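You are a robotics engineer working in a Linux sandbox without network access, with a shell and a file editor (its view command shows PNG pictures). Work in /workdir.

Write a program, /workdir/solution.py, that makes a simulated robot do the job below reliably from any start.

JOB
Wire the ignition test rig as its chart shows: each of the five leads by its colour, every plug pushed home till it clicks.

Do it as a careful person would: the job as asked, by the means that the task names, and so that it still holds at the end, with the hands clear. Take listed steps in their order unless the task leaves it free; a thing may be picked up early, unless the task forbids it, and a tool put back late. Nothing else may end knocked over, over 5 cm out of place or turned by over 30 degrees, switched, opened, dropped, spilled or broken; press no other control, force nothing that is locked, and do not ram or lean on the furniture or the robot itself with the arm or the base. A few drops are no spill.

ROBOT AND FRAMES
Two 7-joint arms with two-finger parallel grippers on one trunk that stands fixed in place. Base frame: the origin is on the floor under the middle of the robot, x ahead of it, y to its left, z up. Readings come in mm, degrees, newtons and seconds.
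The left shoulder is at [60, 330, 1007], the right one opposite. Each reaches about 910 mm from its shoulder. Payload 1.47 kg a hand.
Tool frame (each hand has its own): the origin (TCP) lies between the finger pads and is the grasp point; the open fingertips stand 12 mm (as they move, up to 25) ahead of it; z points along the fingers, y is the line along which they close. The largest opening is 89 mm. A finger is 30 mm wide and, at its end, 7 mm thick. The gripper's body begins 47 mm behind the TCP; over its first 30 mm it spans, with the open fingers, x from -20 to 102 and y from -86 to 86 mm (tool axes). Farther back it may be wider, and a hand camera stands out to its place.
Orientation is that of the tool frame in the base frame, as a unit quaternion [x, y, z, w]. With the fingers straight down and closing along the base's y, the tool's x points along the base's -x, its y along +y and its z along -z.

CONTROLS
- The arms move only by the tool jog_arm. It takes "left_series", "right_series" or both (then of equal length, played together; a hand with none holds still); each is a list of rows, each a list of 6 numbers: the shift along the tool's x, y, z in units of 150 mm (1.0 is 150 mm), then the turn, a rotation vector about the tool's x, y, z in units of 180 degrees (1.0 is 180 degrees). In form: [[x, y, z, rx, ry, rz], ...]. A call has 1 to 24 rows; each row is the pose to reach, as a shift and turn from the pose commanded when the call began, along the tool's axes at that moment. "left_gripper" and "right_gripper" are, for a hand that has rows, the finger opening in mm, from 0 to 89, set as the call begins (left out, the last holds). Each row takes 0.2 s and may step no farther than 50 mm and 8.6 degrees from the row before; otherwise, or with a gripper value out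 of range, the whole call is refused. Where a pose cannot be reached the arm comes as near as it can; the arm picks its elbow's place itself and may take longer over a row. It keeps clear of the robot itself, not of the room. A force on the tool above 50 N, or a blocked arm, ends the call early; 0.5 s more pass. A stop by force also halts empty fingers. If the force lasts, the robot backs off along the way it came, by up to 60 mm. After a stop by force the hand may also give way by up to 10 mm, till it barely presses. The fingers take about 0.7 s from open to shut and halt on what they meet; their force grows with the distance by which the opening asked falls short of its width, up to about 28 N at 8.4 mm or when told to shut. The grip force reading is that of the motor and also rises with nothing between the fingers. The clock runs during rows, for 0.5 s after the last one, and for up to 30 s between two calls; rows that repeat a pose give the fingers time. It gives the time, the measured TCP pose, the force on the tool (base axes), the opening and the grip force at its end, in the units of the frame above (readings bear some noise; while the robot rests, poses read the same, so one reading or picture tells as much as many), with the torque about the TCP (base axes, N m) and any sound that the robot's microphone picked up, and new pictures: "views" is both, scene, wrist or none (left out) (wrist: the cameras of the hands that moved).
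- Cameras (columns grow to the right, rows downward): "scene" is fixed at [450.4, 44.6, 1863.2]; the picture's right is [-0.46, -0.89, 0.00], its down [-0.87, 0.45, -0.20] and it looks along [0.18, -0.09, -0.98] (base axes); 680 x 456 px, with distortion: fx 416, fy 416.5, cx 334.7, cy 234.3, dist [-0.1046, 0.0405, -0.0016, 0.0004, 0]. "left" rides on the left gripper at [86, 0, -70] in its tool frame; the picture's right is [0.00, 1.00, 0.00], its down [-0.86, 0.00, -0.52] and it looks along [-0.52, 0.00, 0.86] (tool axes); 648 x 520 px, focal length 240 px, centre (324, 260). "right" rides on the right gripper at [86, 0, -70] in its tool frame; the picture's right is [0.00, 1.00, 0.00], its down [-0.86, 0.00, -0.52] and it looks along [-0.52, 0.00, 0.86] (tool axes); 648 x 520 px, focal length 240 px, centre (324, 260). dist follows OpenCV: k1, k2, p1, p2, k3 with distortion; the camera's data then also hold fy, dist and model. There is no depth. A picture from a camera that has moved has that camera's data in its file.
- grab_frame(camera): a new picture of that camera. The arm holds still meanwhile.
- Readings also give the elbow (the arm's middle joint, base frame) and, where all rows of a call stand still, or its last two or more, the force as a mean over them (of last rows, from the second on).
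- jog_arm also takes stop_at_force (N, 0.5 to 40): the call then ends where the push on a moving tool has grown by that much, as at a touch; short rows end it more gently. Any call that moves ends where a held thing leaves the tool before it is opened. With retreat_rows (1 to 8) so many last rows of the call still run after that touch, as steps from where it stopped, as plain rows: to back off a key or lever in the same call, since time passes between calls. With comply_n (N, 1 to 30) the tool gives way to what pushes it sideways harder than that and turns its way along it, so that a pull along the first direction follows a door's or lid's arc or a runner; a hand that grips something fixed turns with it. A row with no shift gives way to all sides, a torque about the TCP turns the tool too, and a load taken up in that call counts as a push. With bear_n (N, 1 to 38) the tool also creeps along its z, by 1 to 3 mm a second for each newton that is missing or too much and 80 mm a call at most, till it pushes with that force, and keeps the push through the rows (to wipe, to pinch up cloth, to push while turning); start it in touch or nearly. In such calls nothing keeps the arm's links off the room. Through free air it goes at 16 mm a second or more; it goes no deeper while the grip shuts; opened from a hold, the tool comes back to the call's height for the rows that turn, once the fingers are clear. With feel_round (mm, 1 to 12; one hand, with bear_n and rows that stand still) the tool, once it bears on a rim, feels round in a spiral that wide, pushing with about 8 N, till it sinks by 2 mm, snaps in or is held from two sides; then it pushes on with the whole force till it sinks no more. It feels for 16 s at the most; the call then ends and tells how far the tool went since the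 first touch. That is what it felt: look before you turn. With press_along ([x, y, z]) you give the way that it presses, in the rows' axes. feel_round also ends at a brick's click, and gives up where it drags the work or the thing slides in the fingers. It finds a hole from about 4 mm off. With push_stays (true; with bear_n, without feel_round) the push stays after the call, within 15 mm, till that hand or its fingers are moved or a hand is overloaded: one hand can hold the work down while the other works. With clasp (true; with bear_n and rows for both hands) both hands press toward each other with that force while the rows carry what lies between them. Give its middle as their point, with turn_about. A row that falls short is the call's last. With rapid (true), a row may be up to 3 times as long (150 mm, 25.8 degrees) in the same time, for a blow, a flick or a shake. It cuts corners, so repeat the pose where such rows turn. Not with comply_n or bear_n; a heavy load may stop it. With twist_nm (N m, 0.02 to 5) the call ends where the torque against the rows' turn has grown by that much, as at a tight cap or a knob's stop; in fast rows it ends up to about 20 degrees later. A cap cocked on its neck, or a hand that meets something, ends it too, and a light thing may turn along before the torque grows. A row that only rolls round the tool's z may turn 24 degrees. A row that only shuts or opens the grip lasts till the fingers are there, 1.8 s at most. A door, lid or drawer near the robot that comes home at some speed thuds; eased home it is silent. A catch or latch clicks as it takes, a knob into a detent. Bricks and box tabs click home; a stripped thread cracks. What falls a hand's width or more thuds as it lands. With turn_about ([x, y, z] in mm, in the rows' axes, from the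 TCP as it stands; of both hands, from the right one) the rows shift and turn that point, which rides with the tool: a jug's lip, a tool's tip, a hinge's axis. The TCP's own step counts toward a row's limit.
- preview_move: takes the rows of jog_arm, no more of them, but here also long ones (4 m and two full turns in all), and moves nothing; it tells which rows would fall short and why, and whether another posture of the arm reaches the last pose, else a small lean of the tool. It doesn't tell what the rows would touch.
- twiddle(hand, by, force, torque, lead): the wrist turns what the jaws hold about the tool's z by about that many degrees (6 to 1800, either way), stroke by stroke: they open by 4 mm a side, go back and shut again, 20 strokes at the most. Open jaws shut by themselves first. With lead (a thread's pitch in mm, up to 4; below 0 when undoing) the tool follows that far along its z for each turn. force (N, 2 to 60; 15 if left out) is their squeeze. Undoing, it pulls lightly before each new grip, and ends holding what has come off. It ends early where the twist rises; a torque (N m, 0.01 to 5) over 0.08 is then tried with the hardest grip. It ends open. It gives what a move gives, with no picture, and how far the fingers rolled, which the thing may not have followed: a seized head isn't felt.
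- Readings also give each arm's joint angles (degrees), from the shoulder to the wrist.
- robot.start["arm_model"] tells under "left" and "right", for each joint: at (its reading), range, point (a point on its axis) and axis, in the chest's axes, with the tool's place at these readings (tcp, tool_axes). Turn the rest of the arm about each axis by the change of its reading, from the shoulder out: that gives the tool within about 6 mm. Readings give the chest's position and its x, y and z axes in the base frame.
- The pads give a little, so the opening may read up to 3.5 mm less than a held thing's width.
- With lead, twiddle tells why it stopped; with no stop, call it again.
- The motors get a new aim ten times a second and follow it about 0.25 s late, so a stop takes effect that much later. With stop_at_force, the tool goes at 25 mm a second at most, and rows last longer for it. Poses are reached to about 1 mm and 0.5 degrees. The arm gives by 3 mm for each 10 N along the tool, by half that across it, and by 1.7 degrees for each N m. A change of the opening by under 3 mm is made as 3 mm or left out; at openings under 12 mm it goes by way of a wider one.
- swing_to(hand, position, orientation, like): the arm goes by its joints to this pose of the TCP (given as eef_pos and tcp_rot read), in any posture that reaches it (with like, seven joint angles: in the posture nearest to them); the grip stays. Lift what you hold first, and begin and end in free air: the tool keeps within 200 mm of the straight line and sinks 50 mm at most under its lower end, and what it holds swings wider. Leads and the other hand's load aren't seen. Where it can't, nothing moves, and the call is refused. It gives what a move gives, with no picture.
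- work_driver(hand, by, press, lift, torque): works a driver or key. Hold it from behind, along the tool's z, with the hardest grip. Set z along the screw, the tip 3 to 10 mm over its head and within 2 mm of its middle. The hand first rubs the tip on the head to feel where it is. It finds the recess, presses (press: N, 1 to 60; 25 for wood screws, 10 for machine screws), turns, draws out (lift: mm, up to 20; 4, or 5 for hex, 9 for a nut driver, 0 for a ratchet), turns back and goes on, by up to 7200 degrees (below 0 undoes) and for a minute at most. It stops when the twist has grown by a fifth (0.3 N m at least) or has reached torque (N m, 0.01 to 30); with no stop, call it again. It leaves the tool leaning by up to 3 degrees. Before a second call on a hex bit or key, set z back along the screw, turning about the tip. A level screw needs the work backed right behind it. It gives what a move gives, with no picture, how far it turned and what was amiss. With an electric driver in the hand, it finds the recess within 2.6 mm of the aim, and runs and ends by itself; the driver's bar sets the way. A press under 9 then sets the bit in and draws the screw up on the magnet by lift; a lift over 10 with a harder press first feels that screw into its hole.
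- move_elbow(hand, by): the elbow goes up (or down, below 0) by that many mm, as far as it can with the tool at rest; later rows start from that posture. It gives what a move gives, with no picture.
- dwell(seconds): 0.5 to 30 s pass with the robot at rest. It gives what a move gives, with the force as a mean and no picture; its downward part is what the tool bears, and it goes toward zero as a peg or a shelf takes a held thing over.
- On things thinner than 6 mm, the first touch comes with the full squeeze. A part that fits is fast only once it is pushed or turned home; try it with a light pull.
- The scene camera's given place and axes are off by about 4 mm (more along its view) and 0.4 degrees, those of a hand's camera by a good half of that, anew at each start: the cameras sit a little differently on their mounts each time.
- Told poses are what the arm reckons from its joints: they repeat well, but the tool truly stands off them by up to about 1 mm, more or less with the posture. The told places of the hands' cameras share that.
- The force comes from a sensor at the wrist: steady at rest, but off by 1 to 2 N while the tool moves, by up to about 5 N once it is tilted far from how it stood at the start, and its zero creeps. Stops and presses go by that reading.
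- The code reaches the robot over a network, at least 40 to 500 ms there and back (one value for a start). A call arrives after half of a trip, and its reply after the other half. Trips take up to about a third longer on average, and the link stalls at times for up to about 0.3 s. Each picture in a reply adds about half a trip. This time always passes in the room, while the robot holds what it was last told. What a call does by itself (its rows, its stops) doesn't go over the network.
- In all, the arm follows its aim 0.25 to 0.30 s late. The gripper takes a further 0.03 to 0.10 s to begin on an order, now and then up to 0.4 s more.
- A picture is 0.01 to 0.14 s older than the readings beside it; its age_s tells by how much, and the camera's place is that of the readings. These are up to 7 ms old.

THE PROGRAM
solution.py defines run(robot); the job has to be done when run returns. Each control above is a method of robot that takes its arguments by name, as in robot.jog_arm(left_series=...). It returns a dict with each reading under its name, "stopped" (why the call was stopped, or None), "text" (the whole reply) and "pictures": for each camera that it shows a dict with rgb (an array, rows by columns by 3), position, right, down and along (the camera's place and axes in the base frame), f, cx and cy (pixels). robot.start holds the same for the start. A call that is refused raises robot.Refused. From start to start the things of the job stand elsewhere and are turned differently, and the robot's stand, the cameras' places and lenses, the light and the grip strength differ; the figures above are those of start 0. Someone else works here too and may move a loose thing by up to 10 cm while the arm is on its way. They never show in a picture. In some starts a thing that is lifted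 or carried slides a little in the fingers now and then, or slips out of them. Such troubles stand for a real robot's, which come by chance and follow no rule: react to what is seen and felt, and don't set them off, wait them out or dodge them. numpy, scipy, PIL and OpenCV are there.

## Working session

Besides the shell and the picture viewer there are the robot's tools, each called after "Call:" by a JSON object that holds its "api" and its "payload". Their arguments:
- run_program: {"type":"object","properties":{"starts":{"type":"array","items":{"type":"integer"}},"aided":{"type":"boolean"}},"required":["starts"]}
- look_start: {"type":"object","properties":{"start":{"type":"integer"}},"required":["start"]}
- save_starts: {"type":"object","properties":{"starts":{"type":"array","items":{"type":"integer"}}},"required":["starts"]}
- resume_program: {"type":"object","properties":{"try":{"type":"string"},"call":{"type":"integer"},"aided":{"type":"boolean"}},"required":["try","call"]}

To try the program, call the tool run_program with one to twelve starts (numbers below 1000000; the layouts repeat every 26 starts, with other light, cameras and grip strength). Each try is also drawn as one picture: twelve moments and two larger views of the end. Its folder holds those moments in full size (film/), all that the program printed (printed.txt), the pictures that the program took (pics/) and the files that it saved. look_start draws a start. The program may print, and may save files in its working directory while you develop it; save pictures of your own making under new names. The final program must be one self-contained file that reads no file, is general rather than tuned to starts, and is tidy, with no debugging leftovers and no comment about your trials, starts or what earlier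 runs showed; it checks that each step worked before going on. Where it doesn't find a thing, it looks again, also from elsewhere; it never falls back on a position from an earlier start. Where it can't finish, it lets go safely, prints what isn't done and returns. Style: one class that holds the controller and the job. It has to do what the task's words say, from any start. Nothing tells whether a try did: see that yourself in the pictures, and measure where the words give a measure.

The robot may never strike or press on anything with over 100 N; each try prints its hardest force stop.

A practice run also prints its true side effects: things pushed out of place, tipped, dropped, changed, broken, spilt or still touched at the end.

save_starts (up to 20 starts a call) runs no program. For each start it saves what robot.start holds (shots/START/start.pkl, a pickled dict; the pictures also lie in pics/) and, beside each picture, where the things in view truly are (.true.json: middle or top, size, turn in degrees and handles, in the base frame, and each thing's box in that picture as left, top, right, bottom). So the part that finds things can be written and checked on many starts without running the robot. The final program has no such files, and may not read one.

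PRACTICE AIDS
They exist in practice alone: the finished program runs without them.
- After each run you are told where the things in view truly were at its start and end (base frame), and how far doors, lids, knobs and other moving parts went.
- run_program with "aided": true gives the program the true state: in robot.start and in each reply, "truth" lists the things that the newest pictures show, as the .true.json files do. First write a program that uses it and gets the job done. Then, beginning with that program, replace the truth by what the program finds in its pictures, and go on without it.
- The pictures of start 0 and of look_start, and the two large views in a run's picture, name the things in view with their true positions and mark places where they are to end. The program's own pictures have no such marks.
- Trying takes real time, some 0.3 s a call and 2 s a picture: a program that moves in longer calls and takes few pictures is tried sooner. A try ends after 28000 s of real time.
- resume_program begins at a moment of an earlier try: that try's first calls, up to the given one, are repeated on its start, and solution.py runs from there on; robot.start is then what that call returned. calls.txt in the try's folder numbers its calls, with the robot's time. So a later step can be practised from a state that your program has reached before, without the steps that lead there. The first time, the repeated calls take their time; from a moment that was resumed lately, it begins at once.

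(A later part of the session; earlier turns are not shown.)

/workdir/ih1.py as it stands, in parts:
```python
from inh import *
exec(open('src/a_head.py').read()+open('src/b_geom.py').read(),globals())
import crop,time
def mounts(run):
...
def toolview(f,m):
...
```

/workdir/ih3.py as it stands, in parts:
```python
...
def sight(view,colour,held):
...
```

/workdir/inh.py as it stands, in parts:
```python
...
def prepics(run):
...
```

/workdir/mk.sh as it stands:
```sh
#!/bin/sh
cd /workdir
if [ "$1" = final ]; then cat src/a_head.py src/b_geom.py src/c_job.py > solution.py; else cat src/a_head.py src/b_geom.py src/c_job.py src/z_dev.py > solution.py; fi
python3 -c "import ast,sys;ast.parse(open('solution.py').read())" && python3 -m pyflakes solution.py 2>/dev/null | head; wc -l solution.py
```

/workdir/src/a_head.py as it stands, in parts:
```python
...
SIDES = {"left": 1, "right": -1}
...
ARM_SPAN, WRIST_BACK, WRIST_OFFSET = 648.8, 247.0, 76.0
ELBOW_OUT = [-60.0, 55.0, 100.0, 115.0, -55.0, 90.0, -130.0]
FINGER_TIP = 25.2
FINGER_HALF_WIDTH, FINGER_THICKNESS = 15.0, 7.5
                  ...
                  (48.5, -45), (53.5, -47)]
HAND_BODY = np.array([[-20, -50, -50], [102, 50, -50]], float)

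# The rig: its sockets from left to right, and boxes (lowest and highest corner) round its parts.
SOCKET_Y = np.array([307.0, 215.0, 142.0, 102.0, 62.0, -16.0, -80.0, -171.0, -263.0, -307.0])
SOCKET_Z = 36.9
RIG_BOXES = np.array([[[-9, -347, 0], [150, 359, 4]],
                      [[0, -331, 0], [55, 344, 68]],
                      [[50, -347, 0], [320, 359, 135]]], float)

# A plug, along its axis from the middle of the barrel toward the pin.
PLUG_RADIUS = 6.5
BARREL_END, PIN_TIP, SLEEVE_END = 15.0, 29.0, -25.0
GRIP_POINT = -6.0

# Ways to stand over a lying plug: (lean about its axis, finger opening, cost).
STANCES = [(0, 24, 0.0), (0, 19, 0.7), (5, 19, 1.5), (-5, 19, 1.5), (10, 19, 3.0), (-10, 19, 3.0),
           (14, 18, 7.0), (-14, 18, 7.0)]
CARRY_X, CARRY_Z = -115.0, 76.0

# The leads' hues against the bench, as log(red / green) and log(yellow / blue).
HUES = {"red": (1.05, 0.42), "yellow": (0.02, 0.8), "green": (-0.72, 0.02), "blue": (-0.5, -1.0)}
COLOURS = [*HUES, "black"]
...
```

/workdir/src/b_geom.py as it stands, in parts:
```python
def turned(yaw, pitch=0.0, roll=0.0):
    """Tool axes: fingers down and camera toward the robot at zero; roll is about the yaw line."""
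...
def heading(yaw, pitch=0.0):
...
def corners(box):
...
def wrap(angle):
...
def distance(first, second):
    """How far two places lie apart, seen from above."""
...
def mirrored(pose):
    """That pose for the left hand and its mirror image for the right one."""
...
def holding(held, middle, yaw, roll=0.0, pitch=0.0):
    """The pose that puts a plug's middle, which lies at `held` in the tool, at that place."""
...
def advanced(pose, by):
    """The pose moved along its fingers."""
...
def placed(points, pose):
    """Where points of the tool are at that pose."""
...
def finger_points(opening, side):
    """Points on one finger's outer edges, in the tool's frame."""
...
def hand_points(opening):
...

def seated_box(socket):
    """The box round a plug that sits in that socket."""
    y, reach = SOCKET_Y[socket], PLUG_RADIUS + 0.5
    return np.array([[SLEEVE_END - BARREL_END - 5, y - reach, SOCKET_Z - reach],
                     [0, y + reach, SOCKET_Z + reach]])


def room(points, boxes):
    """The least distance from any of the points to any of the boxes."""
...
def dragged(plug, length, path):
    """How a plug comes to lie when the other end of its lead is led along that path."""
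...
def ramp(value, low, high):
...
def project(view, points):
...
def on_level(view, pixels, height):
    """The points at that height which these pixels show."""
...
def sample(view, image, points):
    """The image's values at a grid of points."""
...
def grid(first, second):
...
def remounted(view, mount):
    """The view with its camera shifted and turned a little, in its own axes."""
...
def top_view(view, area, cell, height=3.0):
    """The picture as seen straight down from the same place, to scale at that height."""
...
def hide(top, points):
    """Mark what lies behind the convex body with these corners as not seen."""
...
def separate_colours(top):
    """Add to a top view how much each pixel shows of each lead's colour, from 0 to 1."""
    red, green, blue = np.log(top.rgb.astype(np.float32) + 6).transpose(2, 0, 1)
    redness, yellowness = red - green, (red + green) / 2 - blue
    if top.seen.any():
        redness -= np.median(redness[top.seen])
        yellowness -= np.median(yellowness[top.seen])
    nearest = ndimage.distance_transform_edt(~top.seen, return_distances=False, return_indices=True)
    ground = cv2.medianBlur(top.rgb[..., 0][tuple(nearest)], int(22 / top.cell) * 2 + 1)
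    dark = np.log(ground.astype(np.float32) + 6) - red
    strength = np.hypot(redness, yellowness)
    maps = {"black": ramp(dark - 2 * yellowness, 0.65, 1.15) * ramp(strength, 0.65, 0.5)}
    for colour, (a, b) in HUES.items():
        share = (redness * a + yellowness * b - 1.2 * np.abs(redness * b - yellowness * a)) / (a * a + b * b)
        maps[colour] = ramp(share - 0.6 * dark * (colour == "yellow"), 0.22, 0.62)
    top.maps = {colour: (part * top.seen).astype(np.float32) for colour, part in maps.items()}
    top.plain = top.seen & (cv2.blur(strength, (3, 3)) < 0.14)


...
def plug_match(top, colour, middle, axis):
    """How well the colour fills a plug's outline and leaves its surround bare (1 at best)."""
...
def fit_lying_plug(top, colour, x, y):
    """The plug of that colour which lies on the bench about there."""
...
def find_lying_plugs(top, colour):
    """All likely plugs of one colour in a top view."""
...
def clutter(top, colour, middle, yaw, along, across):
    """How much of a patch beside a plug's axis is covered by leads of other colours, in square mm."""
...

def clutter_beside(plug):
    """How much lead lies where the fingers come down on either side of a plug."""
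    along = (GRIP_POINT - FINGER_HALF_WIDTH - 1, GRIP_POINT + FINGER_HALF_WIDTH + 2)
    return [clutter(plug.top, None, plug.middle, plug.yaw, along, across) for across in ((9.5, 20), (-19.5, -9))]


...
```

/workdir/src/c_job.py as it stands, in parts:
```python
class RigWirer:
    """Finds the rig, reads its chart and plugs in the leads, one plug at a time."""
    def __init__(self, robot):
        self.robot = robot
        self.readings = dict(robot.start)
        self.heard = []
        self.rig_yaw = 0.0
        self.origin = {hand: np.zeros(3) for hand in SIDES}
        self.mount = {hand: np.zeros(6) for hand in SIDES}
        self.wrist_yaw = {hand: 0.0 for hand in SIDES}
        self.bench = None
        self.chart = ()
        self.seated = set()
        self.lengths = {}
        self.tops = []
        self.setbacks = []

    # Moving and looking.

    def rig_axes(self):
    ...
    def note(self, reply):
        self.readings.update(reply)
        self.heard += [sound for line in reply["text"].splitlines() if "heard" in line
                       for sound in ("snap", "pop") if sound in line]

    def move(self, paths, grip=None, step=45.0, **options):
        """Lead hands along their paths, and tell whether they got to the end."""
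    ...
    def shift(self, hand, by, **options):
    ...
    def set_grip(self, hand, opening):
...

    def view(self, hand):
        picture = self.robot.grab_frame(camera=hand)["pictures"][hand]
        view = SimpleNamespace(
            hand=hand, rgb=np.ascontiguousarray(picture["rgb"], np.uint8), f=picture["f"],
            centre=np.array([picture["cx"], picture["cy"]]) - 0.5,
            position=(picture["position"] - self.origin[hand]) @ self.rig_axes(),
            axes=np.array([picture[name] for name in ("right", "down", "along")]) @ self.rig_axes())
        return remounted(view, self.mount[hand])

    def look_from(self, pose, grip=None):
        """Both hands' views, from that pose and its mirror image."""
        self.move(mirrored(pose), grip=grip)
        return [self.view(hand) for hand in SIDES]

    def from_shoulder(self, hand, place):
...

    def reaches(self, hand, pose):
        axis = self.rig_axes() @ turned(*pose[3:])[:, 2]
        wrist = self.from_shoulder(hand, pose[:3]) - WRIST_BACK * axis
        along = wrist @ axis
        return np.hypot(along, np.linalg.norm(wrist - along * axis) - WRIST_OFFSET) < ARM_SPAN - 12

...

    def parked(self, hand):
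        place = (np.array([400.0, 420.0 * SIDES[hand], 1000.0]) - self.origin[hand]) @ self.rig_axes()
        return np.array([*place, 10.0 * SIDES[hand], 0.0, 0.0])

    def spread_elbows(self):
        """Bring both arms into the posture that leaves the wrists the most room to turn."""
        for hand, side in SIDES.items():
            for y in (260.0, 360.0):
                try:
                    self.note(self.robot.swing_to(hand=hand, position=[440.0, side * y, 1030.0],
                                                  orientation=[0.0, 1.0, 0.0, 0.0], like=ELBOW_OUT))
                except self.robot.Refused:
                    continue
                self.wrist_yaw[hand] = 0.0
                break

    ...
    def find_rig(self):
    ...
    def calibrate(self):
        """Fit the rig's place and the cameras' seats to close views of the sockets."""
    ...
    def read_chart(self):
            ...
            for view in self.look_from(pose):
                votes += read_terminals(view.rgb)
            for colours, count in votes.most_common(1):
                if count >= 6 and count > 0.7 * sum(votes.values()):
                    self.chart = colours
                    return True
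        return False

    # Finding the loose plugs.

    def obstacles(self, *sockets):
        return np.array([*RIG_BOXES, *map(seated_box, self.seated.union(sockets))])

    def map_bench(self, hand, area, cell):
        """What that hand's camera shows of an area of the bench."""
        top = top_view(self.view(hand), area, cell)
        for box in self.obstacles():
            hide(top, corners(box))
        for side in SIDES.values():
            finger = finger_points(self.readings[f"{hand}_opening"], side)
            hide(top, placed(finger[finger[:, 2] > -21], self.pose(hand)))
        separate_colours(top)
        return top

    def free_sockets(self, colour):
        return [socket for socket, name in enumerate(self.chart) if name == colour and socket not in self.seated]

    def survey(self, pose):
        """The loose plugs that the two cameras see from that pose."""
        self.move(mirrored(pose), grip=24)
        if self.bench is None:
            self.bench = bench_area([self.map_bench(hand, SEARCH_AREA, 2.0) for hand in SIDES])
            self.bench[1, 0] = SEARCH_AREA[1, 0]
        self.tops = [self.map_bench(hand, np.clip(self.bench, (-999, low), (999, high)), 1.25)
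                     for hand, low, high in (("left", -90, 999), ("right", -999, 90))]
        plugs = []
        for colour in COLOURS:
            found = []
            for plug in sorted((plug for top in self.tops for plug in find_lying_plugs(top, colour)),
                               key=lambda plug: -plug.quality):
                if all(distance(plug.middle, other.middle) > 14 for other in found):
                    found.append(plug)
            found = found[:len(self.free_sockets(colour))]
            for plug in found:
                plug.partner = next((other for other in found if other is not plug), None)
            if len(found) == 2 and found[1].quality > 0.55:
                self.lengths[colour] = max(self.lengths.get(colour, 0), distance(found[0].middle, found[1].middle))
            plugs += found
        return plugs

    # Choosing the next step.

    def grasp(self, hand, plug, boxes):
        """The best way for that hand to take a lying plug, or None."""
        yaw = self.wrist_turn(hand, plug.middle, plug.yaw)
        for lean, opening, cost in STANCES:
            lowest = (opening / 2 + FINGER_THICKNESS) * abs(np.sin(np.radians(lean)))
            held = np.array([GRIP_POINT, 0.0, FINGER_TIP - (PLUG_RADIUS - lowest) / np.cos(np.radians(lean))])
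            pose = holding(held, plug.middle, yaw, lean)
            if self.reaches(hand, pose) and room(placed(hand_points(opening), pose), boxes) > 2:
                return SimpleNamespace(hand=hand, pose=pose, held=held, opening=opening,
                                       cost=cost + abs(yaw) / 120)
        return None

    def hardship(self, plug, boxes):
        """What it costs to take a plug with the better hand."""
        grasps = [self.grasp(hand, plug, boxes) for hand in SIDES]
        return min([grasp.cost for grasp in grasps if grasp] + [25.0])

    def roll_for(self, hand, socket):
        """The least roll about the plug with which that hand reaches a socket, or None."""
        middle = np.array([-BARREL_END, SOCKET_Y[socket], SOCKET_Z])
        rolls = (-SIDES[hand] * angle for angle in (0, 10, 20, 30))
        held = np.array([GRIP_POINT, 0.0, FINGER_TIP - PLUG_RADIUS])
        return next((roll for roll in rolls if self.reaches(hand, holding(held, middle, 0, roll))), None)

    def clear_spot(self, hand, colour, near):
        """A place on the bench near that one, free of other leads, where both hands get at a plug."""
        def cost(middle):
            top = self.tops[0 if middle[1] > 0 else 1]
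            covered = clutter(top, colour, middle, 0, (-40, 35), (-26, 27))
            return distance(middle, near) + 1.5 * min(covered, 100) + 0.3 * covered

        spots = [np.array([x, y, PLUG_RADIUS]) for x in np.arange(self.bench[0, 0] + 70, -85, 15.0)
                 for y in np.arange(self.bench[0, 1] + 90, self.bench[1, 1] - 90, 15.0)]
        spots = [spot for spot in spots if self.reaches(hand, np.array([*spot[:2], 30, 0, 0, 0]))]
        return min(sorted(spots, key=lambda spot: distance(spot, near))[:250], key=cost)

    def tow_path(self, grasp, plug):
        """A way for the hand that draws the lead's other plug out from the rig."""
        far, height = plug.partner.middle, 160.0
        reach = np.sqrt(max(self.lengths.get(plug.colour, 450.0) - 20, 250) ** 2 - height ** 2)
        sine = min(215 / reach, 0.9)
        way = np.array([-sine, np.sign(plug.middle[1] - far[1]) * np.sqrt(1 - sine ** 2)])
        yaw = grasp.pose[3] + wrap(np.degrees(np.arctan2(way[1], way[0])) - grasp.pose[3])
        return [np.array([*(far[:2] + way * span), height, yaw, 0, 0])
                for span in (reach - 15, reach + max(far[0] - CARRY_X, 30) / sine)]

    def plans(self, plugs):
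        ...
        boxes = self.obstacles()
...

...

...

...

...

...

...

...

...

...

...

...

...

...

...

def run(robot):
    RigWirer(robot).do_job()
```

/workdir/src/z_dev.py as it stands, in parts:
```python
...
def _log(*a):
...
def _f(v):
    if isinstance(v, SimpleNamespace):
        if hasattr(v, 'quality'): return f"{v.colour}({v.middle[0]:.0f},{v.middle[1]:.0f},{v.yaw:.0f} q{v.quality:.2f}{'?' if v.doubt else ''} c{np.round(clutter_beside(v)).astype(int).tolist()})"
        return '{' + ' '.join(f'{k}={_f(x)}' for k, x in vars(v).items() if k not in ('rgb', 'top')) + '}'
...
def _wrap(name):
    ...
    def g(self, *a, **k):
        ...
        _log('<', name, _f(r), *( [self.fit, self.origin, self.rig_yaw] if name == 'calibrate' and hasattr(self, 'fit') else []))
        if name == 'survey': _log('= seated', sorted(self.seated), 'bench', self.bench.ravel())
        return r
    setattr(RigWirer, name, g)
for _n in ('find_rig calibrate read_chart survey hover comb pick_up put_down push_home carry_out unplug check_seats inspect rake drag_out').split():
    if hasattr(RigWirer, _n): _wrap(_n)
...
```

```bash
cd /workdir && cp -r src src_v1 && python3 - <<'E'
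import re
a=open('src/a_head.py').read()
a=a.replace('''HAND_BODY = np.array([[-20, -50, -50], [102, 50, -50]], float)
''','''HAND_BODY = np.array([[-20, -50, -50], [102, 50, -50]], float)
# A hand's camera in the tool: its place, and its picture's right, down and line of sight.
CAMERA_PLACE = np.array([86.0, 0.0, -70.5])
CAMERA_AXES = np.array([[0, 1, 0], [-0.856, 0, -0.517], [-0.517, 0, 0.856]])
''')
a=a.replace('''                      [[50, -347, 0], [320, 359, 135]]], float)
''','''                      [[50, -347, 0], [320, 359, 135]]], float)
# The bench top in front of the rig and beside it (lowest and highest x and y).
BENCH = np.array([[-268.0, -470.0], [120.0, 480.0]])
''')
a=a.replace('''GRIP_POINT = -6.0

''','''# The barrel's upper front edge and the sleeve's end as a camera sees them: (along, above).
PLUG_MARKS = np.array([[14.5, 6.1], [-26.1, 0.0]])

# Places to grip a plug at: (how far along it, cost). From the first two it can be pushed home.
GRIPS = [(-6.0, 0.0), (-13.0, 1.5), (4.0, 6.0), (13.0, 6.0), (21.0, 6.5), (-21.0, 6.5)]
USUAL_HOLD, REAR_HOLD = (np.array([along, 0.0, FINGER_TIP - PLUG_RADIUS]) for along, _ in GRIPS[:2])
''')
a=re.sub(r'DARKEST_CHANNEL.*\n','',a)
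a=re.sub(r'\n# The part of the room that is searched.*\nSEARCH_AREA.*\n','',a)
open('src/a_head.py','w').write(a)
b=open('src/b_geom.py').read()
b=b.replace('''    top.plain = top.seen & (cv2.blur(strength, (3, 3)) < 0.14)
''','')
b=b[:b.index('def clutter_beside(plug):')]+'''def clutter_beside(plug, grip):
    """How much lead lies where the fingers come down on either side of a plug."""
    along = (grip - FINGER_HALF_WIDTH - 1, grip + FINGER_HALF_WIDTH + 2)
    return [clutter(plug.top, None, plug.middle, plug.yaw, along, across) for across in ((9.5, 20), (-19.5, -9))]


def looks_home(top, colour, socket):
    """Whether a top view shows a plug of that colour right up against the socket."""
    gaps = np.arange(-4.0, 15.0)
    fits = [plug_match(top, colour, np.array([-BARREL_END - gap, SOCKET_Y[socket], SOCKET_Z]), heading(0))
            for gap in gaps]
    return max(fits) > 0.5 and gaps[np.argmax(fits)] < 3


def plug_axes(tilt):
    """A held plug's axis and the direction above it, in the tool, when its pin is tilted up so far."""
    return np.array([heading(180, -tilt), heading(180, -tilt - 90)])


def sight_held_plug(view, colour, held):
    """The pixels of a held plug's marks. The view is in the tool's frame, the plug about at `held`."""
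    step, middle = 0.2, 30
    along, across = grid(np.arange(-48, 44, step), np.arange(-middle, middle + 1) * step)
    points = np.dstack([held[0] - along, across, np.full_like(along, held[2])])
    patch, along = sample(view, view.rgb.astype(np.float32), points), along[:, 0]
    ground = np.median(patch[along < -30], axis=(0, 1)) + 1
    body = np.median(patch[np.abs(along) < 14, middle - 10:middle + 11], axis=(0, 1)) + 1
    weights = (colour != "black") * body / np.linalg.norm(body) - ground / np.linalg.norm(ground)
    weights /= np.linalg.norm(weights) + 1e-6

    # The front edge is an arc on either side of the pin.
    columns = np.r_[middle - 20:middle - 9, middle + 10:middle + 21]
    rows = np.flatnonzero((along > 8) & (along < 36))
    arc = rows[:, None] - np.round(0.019 * (columns - middle) ** 2).astype(int)
    edges = sum(patch[arc - k, columns] - patch[arc + k, columns] for k in (2, 4, 6)).mean(axis=1)
    near = np.abs(rows - rows[(edges @ weights).argmax()]) * step < 2.5
    front = rows[(np.linalg.norm(edges, axis=1) * near).argmax()]

    # The sleeve ends where the outline narrows to the lead's width.
    rises = np.pad(np.gradient(patch @ weights, axis=1), ((0, 0), (20, 20)))
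    centres = np.arange(-12, 13) + middle + 20
    widths = np.array([(rises[:, centres - half] - rises[:, centres + half]).max(axis=1) for half in range(20)])
    widths /= np.linalg.norm(np.maximum(widths[6:], 0), axis=0) + 1e-3
    ahead = np.arange(-22, 31)
    halves = np.round(np.interp(ahead * step, (-1.2, 0.6, 6.0), (1.7, 2.45, 3.2)) / step).astype(int)
    rows = np.flatnonzero((along > max(along[front] - 56, -43)) & (along < along[front] - 36))
    rear = rows[widths[halves, rows[:, None] + ahead].mean(axis=1).argmax()]
    return project(view, points[[front, rear], middle])


def held_tilt(view, marks, held):
    """How far a held plug's pin is tilted up: that changes how far apart its marks are seen."""
    def length(pixels):
        return np.ptp(on_level(view, pixels, held[2])[:, 0])

    tilts = np.arange(-25.0, 21.0)
    lengths = [length(project(view, held + PLUG_MARKS @ plug_axes(tilt))) for tilt in tilts]
    return float(np.interp(length(marks), lengths, tilts))


def held_middle(view, marks, held, tilt, touch):
    """Where a held plug's middle is in the tool.

    Its front edge lies on a line of sight. How far along that line follows from the pose `touch`,
    at which the pin met the rig's face, or else from the bench on which the barrel lay.
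    """
    axes = plug_axes(tilt)
    edge = PLUG_MARKS[0] @ axes

    def middle(depth):
        return (on_level(view, marks[0], depth + edge[2]) - edge) * (1, 0, 1)

    if touch is None:
        return middle(held[2] - BARREL_END * abs(axes[0, 2]))
    depths = held[2] + np.array([-8.0, 6.0])
    return middle(np.interp(0, [placed(middle(depth) + PIN_TIP * axes[0], touch)[0] for depth in depths], depths))
'''
open('src/b_geom.py','w').write('\n\n'+b.lstrip('\n'))

c=open('src/c_job.py').read()
c=c.replace('''        self.bench = None
''','')
c=c.replace('''        self.setbacks = []
''','''        self.setbacks = []
        self.troubles = Counter()
''')
i=c.index('    def view(self, hand):'); j=c.index('    def look_from(')
c=c[:i]+'''    def tool_view(self, hand):
        """A new picture of that hand's camera, placed in the tool's frame."""
        self.note(self.robot.grab_frame(camera=hand))
        picture = self.readings["pictures"][hand]
        view = SimpleNamespace(hand=hand, rgb=np.ascontiguousarray(picture["rgb"], np.uint8), f=picture["f"],
                               centre=np.array([picture["cx"], picture["cy"]]) - 0.5,
                               position=CAMERA_PLACE, axes=CAMERA_AXES)
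        return remounted(view, self.mount[hand])

    def view(self, hand):
        """A new picture of that hand's camera, placed in the rig's frame."""
        view = self.tool_view(hand)
        pose = self.pose(hand)
        view.position, view.axes = placed(view.position, pose), view.axes @ turned(*pose[3:]).T
        return view

'''+c[j:]
i=c.index('    def reaches('); j=c.index('    def parked(')
c=c[:i]+'''    def spare_reach(self, hand, pose):
        """How much farther than that pose the arm could stretch."""
        axis = self.rig_axes() @ turned(*pose[3:])[:, 2]
        wrist = self.from_shoulder(hand, pose[:3]) - WRIST_BACK * axis
        along = wrist @ axis
        return ARM_SPAN - np.hypot(along, np.linalg.norm(wrist - along * axis) - WRIST_OFFSET)

    def wrist_turn(self, hand, place, yaw):
        """The yaw nearest to that one which this wrist can take, counted the way round that it turns."""
        x, y, _ = self.from_shoulder(hand, place)
        middle = np.degrees(np.arctan2(y, x)) - self.rig_yaw + WRIST_MIDDLE * SIDES[hand]
        return middle + np.clip(wrap(yaw - middle), -WRIST_SWING, WRIST_SWING)

'''+c[j:]
c=c.replace('''    def spread_elbows(self):''','''    def approach(self, hand, path, grip):
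        """Lead one hand along a path while the other makes room."""
        return self.move({other: path if other == hand else [self.parked(other)] for other in SIDES}, grip)

    def spread_elbows(self):''')
c=c[:c.index('    # Finding the loose plugs.')]+'''    # Finding the loose plugs.

    def obstacles(self, *sockets):
        return np.array([*RIG_BOXES, *map(seated_box, self.seated.union(sockets))])

    def map_area(self, hand, area, cell, boxes):
        """What that hand's camera shows of an area, apart from what its fingers and those boxes hide."""
        top = top_view(self.view(hand), area, cell)
        for box in boxes:
            hide(top, corners(box))
        for side in SIDES.values():
            finger = finger_points(self.readings[f"{hand}_opening"], side)
            hide(top, placed(finger[finger[:, 2] > -21], self.pose(hand)))
        separate_colours(top)
        return top

    def sockets(self, colour, seated=False):
        return [socket for socket, name in enumerate(self.chart)
                if name == colour and (socket in self.seated) == seated]

    def setbacks_at(self, plug):
        return [setback for setback in self.setbacks
                if setback.colour == plug.colour and distance(setback.middle, plug.middle) < 25]

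    def survey(self, pose):
        """The loose plugs that the two cameras see from that pose."""
        self.move(mirrored(pose), grip=24)
        self.tops = [self.map_area(hand, np.clip(BENCH, (-np.inf, low), (np.inf, high)), 1.25, self.obstacles())
                     for hand, low, high in (("left", -90, np.inf), ("right", -np.inf, 90))]
        plugs = []
        for colour in COLOURS:
            found = []
            for plug in sorted((plug for top in self.tops for plug in find_lying_plugs(top, colour)),
                               key=lambda plug: 0.06 * len(self.setbacks_at(plug)) - plug.quality):
                if all(distance(plug.middle, other.middle) > 14 for other in found):
                    found.append(plug)
            found = found[:len(self.sockets(colour))]
            for plug in found:
                plug.partner = next((other for other in found if other is not plug), None)
            if len(found) == 2 and found[1].quality > 0.55:
                self.lengths[colour] = max(self.lengths.get(colour, 0), distance(found[0].middle, found[1].middle))
            plugs += found
        return plugs

    # Choosing the next step.

    def grasp(self, hand, plug, grip, boxes, spare):
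        """The best stance for that hand to take a lying plug at that place along it, or None."""
        yaw = self.wrist_turn(hand, plug.middle, plug.yaw)
        for lean, opening, cost in STANCES:
            lowest = (opening / 2 + FINGER_THICKNESS) * abs(np.sin(np.radians(lean)))
            held = np.array([grip, 0.0, FINGER_TIP - (PLUG_RADIUS - lowest) / np.cos(np.radians(lean))])
            pose = holding(held, plug.middle, yaw, lean)
            reach = self.spare_reach(hand, pose)
            if reach > 6 * spare and room(placed(hand_points(opening), pose), boxes) > spare:
                cost += (yaw / 130) ** 2 + 0.4 * abs(wrap(yaw - plug.yaw)) + 2 * ramp(reach, 35, 10)
                return SimpleNamespace(hand=hand, pose=pose, held=held, opening=opening, cost=cost)
        return None

    def best_grasp(self, hand, plug, spare):
        """The grasp that best keeps clear of other leads and of what went wrong before, or None."""
        grasps = []
        for grip, cost in GRIPS:
            grasp = self.grasp(hand, plug, grip, self.obstacles(), spare)
            if grasp:
                grasp.clutter = clutter_beside(plug, grip)
                grasp.cost += cost + sum(1.5 * ramp(part, 10, 50) + part / 80 for part in grasp.clutter)
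                grasp.cost += sum(1 + (setback.hand == hand) + 5 * (setback.grip == grip)
                                  for setback in self.setbacks_at(plug))
                grasps.append(grasp)
        return min(grasps, key=lambda grasp: grasp.cost, default=None)

    def hardship(self, plug, boxes):
        """What it costs to take a plug with the better hand."""
        grasps = [self.grasp(hand, plug, USUAL_HOLD[0], boxes, 2.5) for hand in SIDES]
        return min([grasp.cost for grasp in grasps if grasp] + [25.0])

    def roll_for(self, hand, socket):
        """The least roll about the plug with which that hand reaches a socket, or None."""
        rolls = (-SIDES[hand] * angle for angle in (0, 10, 20, 30))
        return next((roll for roll in rolls if self.spare_reach(hand, holding(USUAL_HOLD, seat(socket), 0, roll)) > 12),
                    None)

    def clear_spot(self, hand, colour, near):
        """A place on the bench near that one, free of other leads, where a plug is easy to take."""
        def cost(middle):
            top = self.tops[0 if middle[1] > 0 else 1]
            covered = clutter(top, colour, middle, 0, (-60, 35), (-26, 27))
            return distance(middle, near) + 1.5 * min(covered, 100) + 0.3 * covered

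        spots = [np.array([x, y, PLUG_RADIUS]) for x in np.arange(BENCH[0, 0] + 70, -85, 15.0)
                 for y in np.arange(BENCH[0, 1] + 90, BENCH[1, 1] - 90, 15.0)]
        spots = [spot for spot in spots if self.spare_reach(hand, holding(USUAL_HOLD, spot, 0)) > 20]
        return min(sorted(spots, key=lambda spot: distance(spot, near))[:250], key=cost)

    def tow_path(self, hand, plug):
        """A way for the hand that draws the lead's other plug out from the rig."""
        far, height = plug.partner.middle, 160.0
        reach = np.sqrt(max(self.lengths.get(plug.colour, LEAD_LENGTH) - 20, 250) ** 2 - height ** 2)
        sine = min(215 / reach, 0.9)
        way = np.array([-sine, np.sign(plug.middle[1] - far[1]) * np.sqrt(1 - sine ** 2)])
        places = [np.array([*(far[:2] + way * span), height])
                  for span in (reach - 15, reach + max(far[0] - CARRY_X, 30) / sine)]
        yaw = self.wrist_turn(hand, places[-1], np.degrees(np.arctan2(way[1], way[0])))
        return [np.array([*place, yaw, 0, 0]) for place in places]

    def plans(self, plugs):
        """Every way to bring a loose plug to its socket, or nearer to it, with its cost."""
        hardships = [self.hardship(plug, self.obstacles()) for plug in plugs]
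        for plug in plugs:
            sockets = self.sockets(plug.colour)
            if plug.partner:
                socket = sockets[0 if plug.middle[1] > plug.partner.middle[1] else 1]
            else:
                socket = min(sockets, key=lambda socket: abs(SOCKET_Y[socket] - plug.middle[1]))
            after = self.obstacles(socket)
            nearest = max(other.middle[0] for other in (plug, plug.partner) if other)
            cost = sum(self.hardship(other, after) - before for other, before in zip(plugs, hardships)
                       if other.colour != plug.colour and other.middle[0] > -130)
            cost -= 0.03 * nearest + 8 * ramp(nearest, -75, -25)
            cost += (len(sockets) == 2) * (8 if plug.partner else 14) + 20 * max(0.62 - plug.quality, 0)
            for hand in SIDES:
                grasp = self.best_grasp(hand, plug, 2.5)
                if grasp is None:
                    continue
                roll = self.roll_for(hand, socket)
                own = cost + grasp.cost + (5.0 if roll is None else abs(roll) / 20)
                for tow in [[]] + ([self.tow_path(hand, plug)] if plug.partner else []):
                    later = 0.0
                    if plug.partner:
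                        front = np.array([CARRY_X, SOCKET_Y[socket], CARRY_Z, 0, 0, 0])
                        length = self.lengths.get(plug.colour, LEAD_LENGTH)
                        left = dragged(plug.partner, length, [grasp.pose, *tow, front, front + (80, 0, 0, 0, 0, 0)])
                        left.middle[0] += 8
                        later = self.hardship(left, after)
                    if all(self.spare_reach(hand, pose) > 12 for pose in tow):
                        yield SimpleNamespace(plug=plug, hand=hand, socket=socket, tow=tow,
                                              cost=own + later + 4.0 * bool(tow))

    # Taking a plug from the bench.

    def hover(self, hand, plug):
        """Look at a plug from just above it; gives it as it lies now, with the way to take it."""
        for _ in range(3):
            grasp = self.best_grasp(hand, plug, 1.5)
            if grasp is None:
                break
            above = advanced(grasp.pose, -78)
            if not self.approach(hand, [advanced(above, -40), above], grasp.opening):
                break
            area = np.clip(plug.middle[:2] + np.array([[-75.0], [75.0]]), *BENCH)
            seen = fit_lying_plug(self.map_area(hand, area, 0.8, self.obstacles()), plug.colour, *plug.middle[:2])
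            if seen.quality < 0.45:
                break
            if distance(seen.middle, plug.middle) < 8 and abs(wrap(seen.yaw - plug.yaw)) < 20:
                return seen, self.best_grasp(hand, seen, 1.5)
            plug = seen
        return plug, None

    def has_room(self, opening, *poses):
        return all(room(placed(hand_points(opening), pose), self.obstacles()) > 1 for pose in poses)

    def comb(self, grasp):
        """Sweep leads that lie across a plug off its front end with the open fingers."""
        level = advanced(grasp.pose, -5.5)
        along = np.pad(heading(level[3]), (0, 3))
        behind, ahead = (level + (place - grasp.held[0]) * along for place in (-48, 26))
        if self.has_room(grasp.opening, behind, ahead):
            self.move({grasp.hand: [advanced(behind, -30)]}, grasp.opening)
            self.move({grasp.hand: [behind, ahead, level]}, step=5, stop_at_force=4)
            self.move({grasp.hand: [advanced(self.pose(grasp.hand), -70)]})

    def close_on(self, grasp):
        """Come down over a plug and grip it; gives where its middle is in the tool, or None."""
        hand = grasp.hand
        crowded = max(grasp.clutter) > 12 and grasp.pose[5] == 0
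        depths = (-7, -6, -5, -4) if crowded else np.arange(-4, 3.1, 1.0)
        if self.move({hand: [advanced(grasp.pose, -60), advanced(grasp.pose, -20)]}, grasp.opening):
            touched = not self.move({hand: [advanced(grasp.pose, depth) for depth in depths]}, step=4,
                                    stop_at_force=2.5)
            gap = self.pose(hand)[2] - grasp.pose[2]
            if gap < 5.5:
                self.move({hand: [advanced(self.pose(hand), -0.4 * touched)]})
                self.set_grip(hand, 0)
                if abs(self.readings[f"{hand}_opening"] - 2 * PLUG_RADIUS) < 1.2:
                    return grasp.held + (0, 0, 0.4 * touched + (0 if touched and gap < 2 else gap))
        self.let_go(hand, grasp.opening)
        return None

    def pick_up(self, hand, plug):
        """Take a lying plug; gives where its middle is in the tool, or None."""
        plug, grasp = self.hover(hand, plug)
        if grasp and (min(grasp.clutter) > 12 or len(self.setbacks_at(plug)) == 2):
            self.comb(grasp)
            plug, grasp = self.hover(hand, plug)
        held = self.close_on(grasp) if grasp else None
        if held is None:
            self.setbacks.append(SimpleNamespace(colour=plug.colour, middle=plug.middle, hand=hand,
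                                                 grip=grasp and grasp.held[0]))
        return held

    def lift_path(self, hand):
        """A way up that first draws the pin out from under any lead across it."""
        start = advanced(self.pose(hand), -3)
        back = advanced(start, -6) - np.pad(22 * heading(start[3]), (0, 3))
        low = back if self.has_room(2 * PLUG_RADIUS + 4, back) else start
        return [start, low, advanced(low, self.pose(hand)[2] - low[2] + PLUG_RADIUS - CARRY_Z)[:6]]

    # Bringing a plug home.

    def let_go(self, hand, opening=22):
        self.set_grip(hand, opening)
        pose = self.pose(hand)
        self.move({hand: [advanced(pose, min(pose[2] - 125, 0))]})

    def has_plug(self, hand):
        return self.readings[f"{hand}_opening"] > PLUG_RADIUS

    def carry(self, hand, path):
        """Lead a held plug along a path, no farther than its lead lets it go."""
        return self.has_plug(hand) and self.move({hand: path}, step=25, stop_at_force=6) and self.has_plug(hand)

    def put_down(self, hand, held, colour, near):
        pose = holding(held, self.clear_spot(hand, colour, near), 0)
        if not self.carry(hand, [advanced(pose, PLUG_RADIUS - CARRY_Z), advanced(pose, -8)]):
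            pose = self.pose(hand)
            pose[2:] = held[2] + PLUG_RADIUS, pose[3], 0, 0
        if self.has_plug(hand):
            self.move({hand: [advanced(pose, depth) for depth in range(-6, 4)]}, step=5, stop_at_force=3)

    def push_home(self, hand, colour, held, socket, roll):
        """Push the held plug into a socket, and tell whether it clicked."""
        middle, tilt, touch = held, 0.0, None

        def at(depth):
            return holding(middle, np.array([depth - PIN_TIP, SOCKET_Y[socket], SOCKET_Z]), 0, roll, -tilt)

        def depth():
            return placed(middle, self.pose(hand))[0] + PIN_TIP

        for least_tilt in (2.5, 0.0, np.inf):
            view = self.tool_view(hand)
            marks = sight_held_plug(view, colour, held)
            tilt = held_tilt(view, marks, held)
            tilt *= abs(tilt) > least_tilt
            middle = held_middle(view, marks, held, tilt, touch)
            if abs(tilt) > 18 or room(placed(hand_points(2 * PLUG_RADIUS), at(PIN_TIP - BARREL_END)), RIG_BOXES) < 0.5:
                continue
            if not (self.carry(hand, [at(-8)]) and self.carry(hand, [at(-6)])):
                break
            clicks = self.heard["snap"]
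            self.move({hand: [at(12)]}, step=1.5, stop_at_force=8)
            on_face = depth() < 4 and self.heard["snap"] == clicks
            if on_face and touch is None:
                touch = self.pose(hand)
            else:
                if on_face:
                    self.move({hand: [self.pose(hand)]}, bear_n=10, feel_round=5,
                              press_along=plug_axes(tilt)[0].tolist())
                if self.has_plug(hand):
                    self.shift(hand, (max(26 - depth(), 12), 0, 0), step=1.5, stop_at_force=22)
                if self.heard["snap"] > clicks:
                    return True
            self.shift(hand, (-depth() - 9, 0, 0), step=4)
            if not self.has_plug(hand):
                break
        return False

    def deliver(self, hand, colour, held, socket, path):
        """Carry a held plug along a path and on into its socket, or else lay it down again."""
        roll = self.roll_for(hand, socket) if REAR_HOLD[0] <= held[0] <= USUAL_HOLD[0] else None
        front = np.array([CARRY_X, SOCKET_Y[socket], CARRY_Z])
        start = self.pose(hand)
        if roll is not None:
            path = path + [holding(held, place, 0, roll)
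                           for place in (front, seat(socket) + (-36, 0, 6), seat(socket) - (24, 0, 0))]
        free = self.carry(hand, path)
        if free and roll is not None:
            if self.push_home(hand, colour, held, socket, roll):
                self.seated.add(socket)
            else:
                self.carry(hand, [holding(held, front, 0, roll)])
        if socket not in self.seated and self.has_plug(hand):
            self.troubles[colour] += not free
            self.put_down(hand, held, colour, front - (25, 0, 0) if free else start)
        self.let_go(hand)

    def carry_out(self, plan):
        hand, colour = plan.hand, plan.plug.colour
        held = self.pick_up(hand, plan.plug)
        if held is not None:
            self.deliver(hand, colour, held, plan.socket, self.lift_path(hand) + plan.tow)
        self.troubles[colour] = 0 if plan.socket in self.seated else self.troubles[colour] + 1

    # Plugs that are in their sockets.

    def take_seated(self, socket):
        """Close the nearer hand where that socket's plug should be; gives the hand."""
        hand = max(SIDES, key=lambda hand: self.spare_reach(hand, holding(REAR_HOLD, seat(socket), 0)))
        pose = holding(REAR_HOLD, seat(socket), 0, self.roll_for(hand, socket) or 0)
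        self.approach(hand, [advanced(pose, -110), advanced(pose, -30)], 22)
        self.move({hand: [pose]}, step=5, stop_at_force=4)
        self.set_grip(hand, 0)
        return hand

    def check_seats(self):
        """Look at the seated plugs, and push once more on any that does not look home."""
        doubtful = set(self.seated)
        for pose in ((-110, 240, 170, 5, 0, 0), (-110, 105, 170, 5, 0, 0)):
            self.move(mirrored(pose), grip=89)
            for hand, side in SIDES.items():
                area = np.array([[-110, side * pose[1] - 170], [90, side * pose[1] + 170]])
                top = self.map_area(hand, area, 1.0, [])
                doubtful -= {socket for socket in doubtful if looks_home(top, self.chart[socket], socket)}
        for socket in sorted(doubtful):
            hand = self.take_seated(socket)
            if self.has_plug(hand):
                self.shift(hand, (16, 0, 0), step=1.5, stop_at_force=22)
            else:
                self.seated.remove(socket)
            self.let_go(hand)

    def lay_anew(self, colour):
        """Unplug a lead's seated end, lift the lead off the others and lay its loose end on a clear spot."""
        (socket,), (free,) = self.sockets(colour, seated=True), self.sockets(colour)
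        self.troubles[colour] = 0
        hand = self.take_seated(socket)
        if self.has_plug(hand) and not self.shift(hand, (-30, 0, 0), step=3, stop_at_force=25):
            self.let_go(hand)
            return
        self.seated.remove(socket)
        spot = self.clear_spot(hand, colour, (-150, SOCKET_Y[free]))
        length = self.lengths.get(colour, LEAD_LENGTH)
        high = np.array([spot[0] + 45, spot[1], length + 70, 0, 60, 0])
        while self.spare_reach(hand, high) < 12:
            high[1:3] += 10 * SIDES[hand], -5
        front = holding(REAR_HOLD, np.array([CARRY_X, SOCKET_Y[socket], CARRY_Z]), 0)
        path = [np.array([*high[:2], length - 130, 0, 30, 0])] if self.carry(hand, [front, high]) else []
        self.deliver(hand, colour, REAR_HOLD, socket, path)

    # The job.

    def wire(self):
        idle, pops = 0, 0
        for _ in range(60):
            if len(self.seated) == len(self.chart) or self.heard["pop"] > pops:
                self.check_seats()
                pops = self.heard["pop"]
                if len(self.seated) == len(self.chart):
                    return
            plugs = self.survey(STATIONS[idle % len(STATIONS)])
            plan = min(self.plans(plugs), key=lambda plan: plan.cost, default=None)
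            idle = 0 if plan else idle + 1
            stuck = [colour for colour in COLOURS if len(self.sockets(colour)) == 1
                     and (self.troubles[colour] >= 5 or idle >= len(STATIONS))]
            if stuck:
                self.lay_anew(stuck[0])
                idle = 0
            elif plan:
                self.carry_out(plan)
            elif idle >= len(STATIONS):
                return

    def do_job(self):
        self.spread_elbows()
        if not (self.find_rig() and self.calibrate()):
            print("Not done: the rig's sockets were not found, so no lead is plugged in.")
        elif not self.read_chart():
            print("Not done: the chart could not be read, so no lead is plugged in.")
        else:
            self.wire()
            for socket, colour in enumerate(self.chart):
                if socket not in self.seated:
                    print(f"Not done: no {colour} plug is home in socket {socket + 1} from the left.")
        self.move({hand: [self.parked(hand)] for hand in SIDES})


def run(robot):
    RigWirer(robot).do_job()
'''
c=c.replace('''        self.heard = []
''','''        self.heard = Counter()
''')
c=c.replace('''        self.heard += [sound for line in reply["text"].splitlines() if "heard" in line
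                       for sound in ("snap", "pop") if sound in line]
''','''        self.heard.update(sound for line in reply["text"].splitlines() if "heard" in line
                          for sound in ("snap", "pop") if sound in line)
''')
open('src/c_job.py','w').write(c)

a=open('src/a_head.py').read()
a=a.replace('''ELBOW_OUT =''','''WRIST_MIDDLE, WRIST_SWING = 148.0, 170.0
ELBOW_OUT =''')
a=a.replace('''CARRY_X, CARRY_Z = -115.0, 76.0
''','''CARRY_X, CARRY_Z = -115.0, 76.0
# Poses of the left hand from which the bench is searched; the right hand mirrors them.
STATIONS = [(-150, 190, 240, 5, 0, 0), (-190, 260, 200, 5, 0, 0), (-110, 130, 200, 5, 0, 0)]
''')
a=a.replace('''# The barrel's upper''','''LEAD_LENGTH = 450.0
# The barrel's upper''')
open('src/a_head.py','w').write(a)
b=open('src/b_geom.py').read()
b=b.replace('''def seated_box(socket):''','''def seat(socket):
    """The middle of a plug that is home in that socket."""
    return np.array([-BARREL_END, SOCKET_Y[socket], SOCKET_Z])


def seated_box(socket):''')
b=b.replace('''    fits = [plug_match(top, colour, np.array([-BARREL_END - gap, SOCKET_Y[socket], SOCKET_Z]), heading(0))
            for gap in gaps]
''','''    fits = [plug_match(top, colour, seat(socket) - (gap, 0, 0), heading(0)) for gap in gaps]
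''')
open('src/b_geom.py','w').write(b)
z=open('src/z_dev.py').read()
z=z.replace("clutter_beside(v))","clutter_beside(v,-6))").replace(", 'bench', self.bench.ravel())",")")
z=z.replace("unplug check_seats inspect rake drag_out","close_on deliver take_seated check_seats lay_anew")
z=z.replace("def run(robot):","""def _trace(name):
    fn = globals()[name]
    def g(*a):
        r = fn(*a); _log('~', name, _f(a[1:] if name == 'looks_home' else a[3:]), _f(r)); return r
    globals()[name] = g
for _n in ('held_tilt', 'held_middle', 'looks_home'): _trace(_n)
def run(robot):""")
open('src/z_dev.py','w').write(z)
E
./mk.sh
cat > ih2.py <<'E'
from ih1 import *
for run in sys.argv[1:]:
    M=mounts(run)
    for n,h,c,held,f in prepics(run):
        v=toolview(f,M[h]); m=sight_held_plug(v,c,held); t=held_tilt(v,m,held); t0=t*(abs(t)>2.5); mid=held_middle(v,m,held,t0,None)
        print(run[9:],n,c,held[2],round(t,1),mid-held,'tip',mid+29*plug_axes(t0)[0]-held+(29,0,0))
E
python3 ih2.py 010_start25 010_start3
```

```text
1078 solution.py
25 38 green 20.6 2.4 [-2.76  0.    0.  ] tip [-2.76  0.    0.  ]
25 55 green 19.1 -1.1 [ 0.66 -0.    0.  ] tip [0.66 0.   0.  ]
25 72 red 19.1 1.3 [-0.96  0.    0.  ] tip [-0.96  0.    0.  ]
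25 89 blue 19.1 2.5 [-2.26  0.    0.  ] tip [-2.26  0.    0.  ]
25 106 blue 19.1 -0.4 [ 0.28 -0.    0.  ] tip [0.28 0.   0.  ]
25 124 yellow 19.1 -1.4 [ 1.03 -0.    0.  ] tip [1.03 0.   0.  ]
25 144 yellow 19.1 4.6 [ 2.85 -0.   -1.21] tip [ 2.95  0.   -3.55]
25 161 red 22.7 7.0 [ 0.49 -0.   -1.82] tip [ 0.71  0.   -5.33]
25 168 red 22.7 7.9 [ 0.78 -0.   -2.07] tip [ 1.06  0.   -6.08]
25 190 red 19.1 -5.9 [ 0.11 -0.   -1.54] tip [0.26 0.   1.44]
25 197 red 19.1 -5.9 [ 0.29 -0.   -1.54] tip [0.45 0.   1.44]
25 219 red 19.1 -8.6 [ 0.29 -0.   -2.23] tip [0.61 0.   2.08]
25 226 red 19.1 -8.0 [ 0.25 -0.   -2.08] tip [0.53 0.   1.94]
25 248 red 19.1 -4.7 [ 0.19 -0.   -1.22] tip [0.29 0.   1.14]
25 271 black 19.1 -0.0 [-0.28 -0.    0.  ] tip [-0.28  0.    0.  ]
3 38 green 19.1 -0.3 [ 0.09 -0.    0.  ] tip [0.09 0.   0.  ]
3 56 red 19.1 0.4 [ 0.27 -0.    0.  ] tip [0.27 0.   0.  ]
3 73 blue 19.1 0.1 [ 1.33 -0.    0.  ] tip [1.33 0.   0.  ]
3 99 blue 23.3 1.1 [-1.01 -0.    0.  ] tip [-1.01  0.    0.  ]
3 116 red 19.1 0.5 [-0.53 -0.    0.  ] tip [-0.53  0.    0.  ]
3 133 black 19.1 0.4 [-0.1 -0.   0. ] tip [-0.1  0.   0. ]
3 150 black 19.1 -0.6 [ 1.33 -0.    0.  ] tip [1.33 0.   0.  ]
3 167 yellow 20.6 0.3 [-0.6 -0.   0. ] tip [-0.6  0.   0. ]
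3 184 yellow 19.1 1.8 [-0.85 -0.    0.  ] tip [-0.85  0.    0.  ]
```

```bash
cd /workdir && python3 - <<'E'
import re
a=open('src/a_head.py').read().replace('-26.1, 0.0','-26.4, 0.0'); open('src/a_head.py','w').write(a)
c=open('src/c_job.py').read()
c=c.replace("advanced(low, self.pose(hand)[2] - low[2] + PLUG_RADIUS - CARRY_Z)[:6]]","advanced(low, low[2] - CARRY_Z - USUAL_HOLD[2])]")
open('src/c_job.py','w').write(c)
E
cat > summ.py <<'E'
import sys,re,glob
def summ(path,full=False,brief=False):
    L=open(path+'/log.txt').read().split('\n'); out=[]; cur=None; t=0; n=0; seated=''
    for l in L:
        s=l.strip()
        m=re.match(r'#(\d+) t(\d+)',s)
        if m: t=int(m[2]); n=int(m[1])
        if s.startswith('> carry_out'):
            m=re.search(r'plug=(\w+\(.*?\)) hand=(\w+) socket=(\d+) tow=(\[.?)',s)
            cur=[f"#{n} {m[1]} {m[2][0]}>{m[3]}"+(' TOW' if m[4]!='[]' else '')]; out.append(cur); continue
        if s.startswith('> lay_anew') or s.startswith('> check_seats'): cur=[f'#{n} '+s[2:].upper()]; out.append(cur); continue
        if re.match('< (carry_out|lay_anew|check_seats)',s): cur=None; continue
        if cur is None:
            if s.startswith('< survey') and (full or s=='< survey []'): out.append([s[:330]])
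            elif any(k in s for k in('heard','stopped','short','Trace','Error','File')): out.append([s[:200]])
            continue
        if s.startswith('< hover'):
            m=re.search(r'(q[\d.]+\??) c\[.*?\].*?(pose=\[(.*?)\] held=\[(.*?)\].*clutter=(\[.*?\])|None)',s)
            if m[2]=='None': cur.append('H:'+m[1]+' FAIL')
            else:
                lean=float(m[3].split()[-1]); g=float(m[4].split()[0]); cl=[round(float(v)) for v in m[5][1:-1].split()]
                cur.append('H:'+m[1]+(f' L{lean:.0f}' if lean else '')+(f' G{g:.0f}' if g!=-6 else '')+(f' c{cl}' if max(cl)>12 else ''))
        elif s.startswith('> comb'): cur.append('COMB')
        elif s.startswith('< close_on'): cur.append('NOGRIP' if 'None' in s else 'z'+s[:-1].split()[-1])
        elif s.startswith('~ held_tilt'): cur.append('t'+s.split()[-1])
        elif s.startswith('> put_down'): cur.append('DOWN')
        elif s.startswith('> take_seated'): cur.append('TAKE'+s[14:])
        elif s.startswith('< push_home'): cur.append('OK' if 'True' in s else 'MISS')
        elif any(k in s for k in('Trace','Error','File')): cur.append(s)
        elif m:
            if 'l_round' in s: cur.append('feel')
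            if 'left the tool' in s: cur.append('LOST')
            if 'pop' in s: cur.append('POP')
            if 'thud' in s: cur.append('THUD')
            if 'short' in s: cur.append(f'SHORT#{n}')
            if 'gripper=0.0' in s and not re.search(r' o1[23]\.',s): cur.append(re.search(r' o[\d.]+',s)[0])
            if 'stopped' in s and 'left the tool' not in s and 'l_round' not in s: cur.append('STOP('+s[s.index('stopped'):][:60]+')')
    print('==',path.split('/')[-1],'t',t,'|',open(path+'/printed.txt').read().strip().split('\n')[-1][:80])
    for c in out:
        txt=' '.join(c)
        plain=txt.endswith('OK') and len(c)==5 and not any(k in txt for k in('TOW',' G')) or (len(c)==1 and 'CHECK' in txt)
        if not(brief and plain): print(' ',txt)
if __name__=='__main__':
    for a in sys.argv[1:]:
        if a[0]=='-': continue
        for p in sorted(glob.glob(f'/workdir/runs/{a}')): summ(p,'-f' in sys.argv,'-b' in sys.argv)
E
./mk.sh
```

```text
1078 solution.py
```

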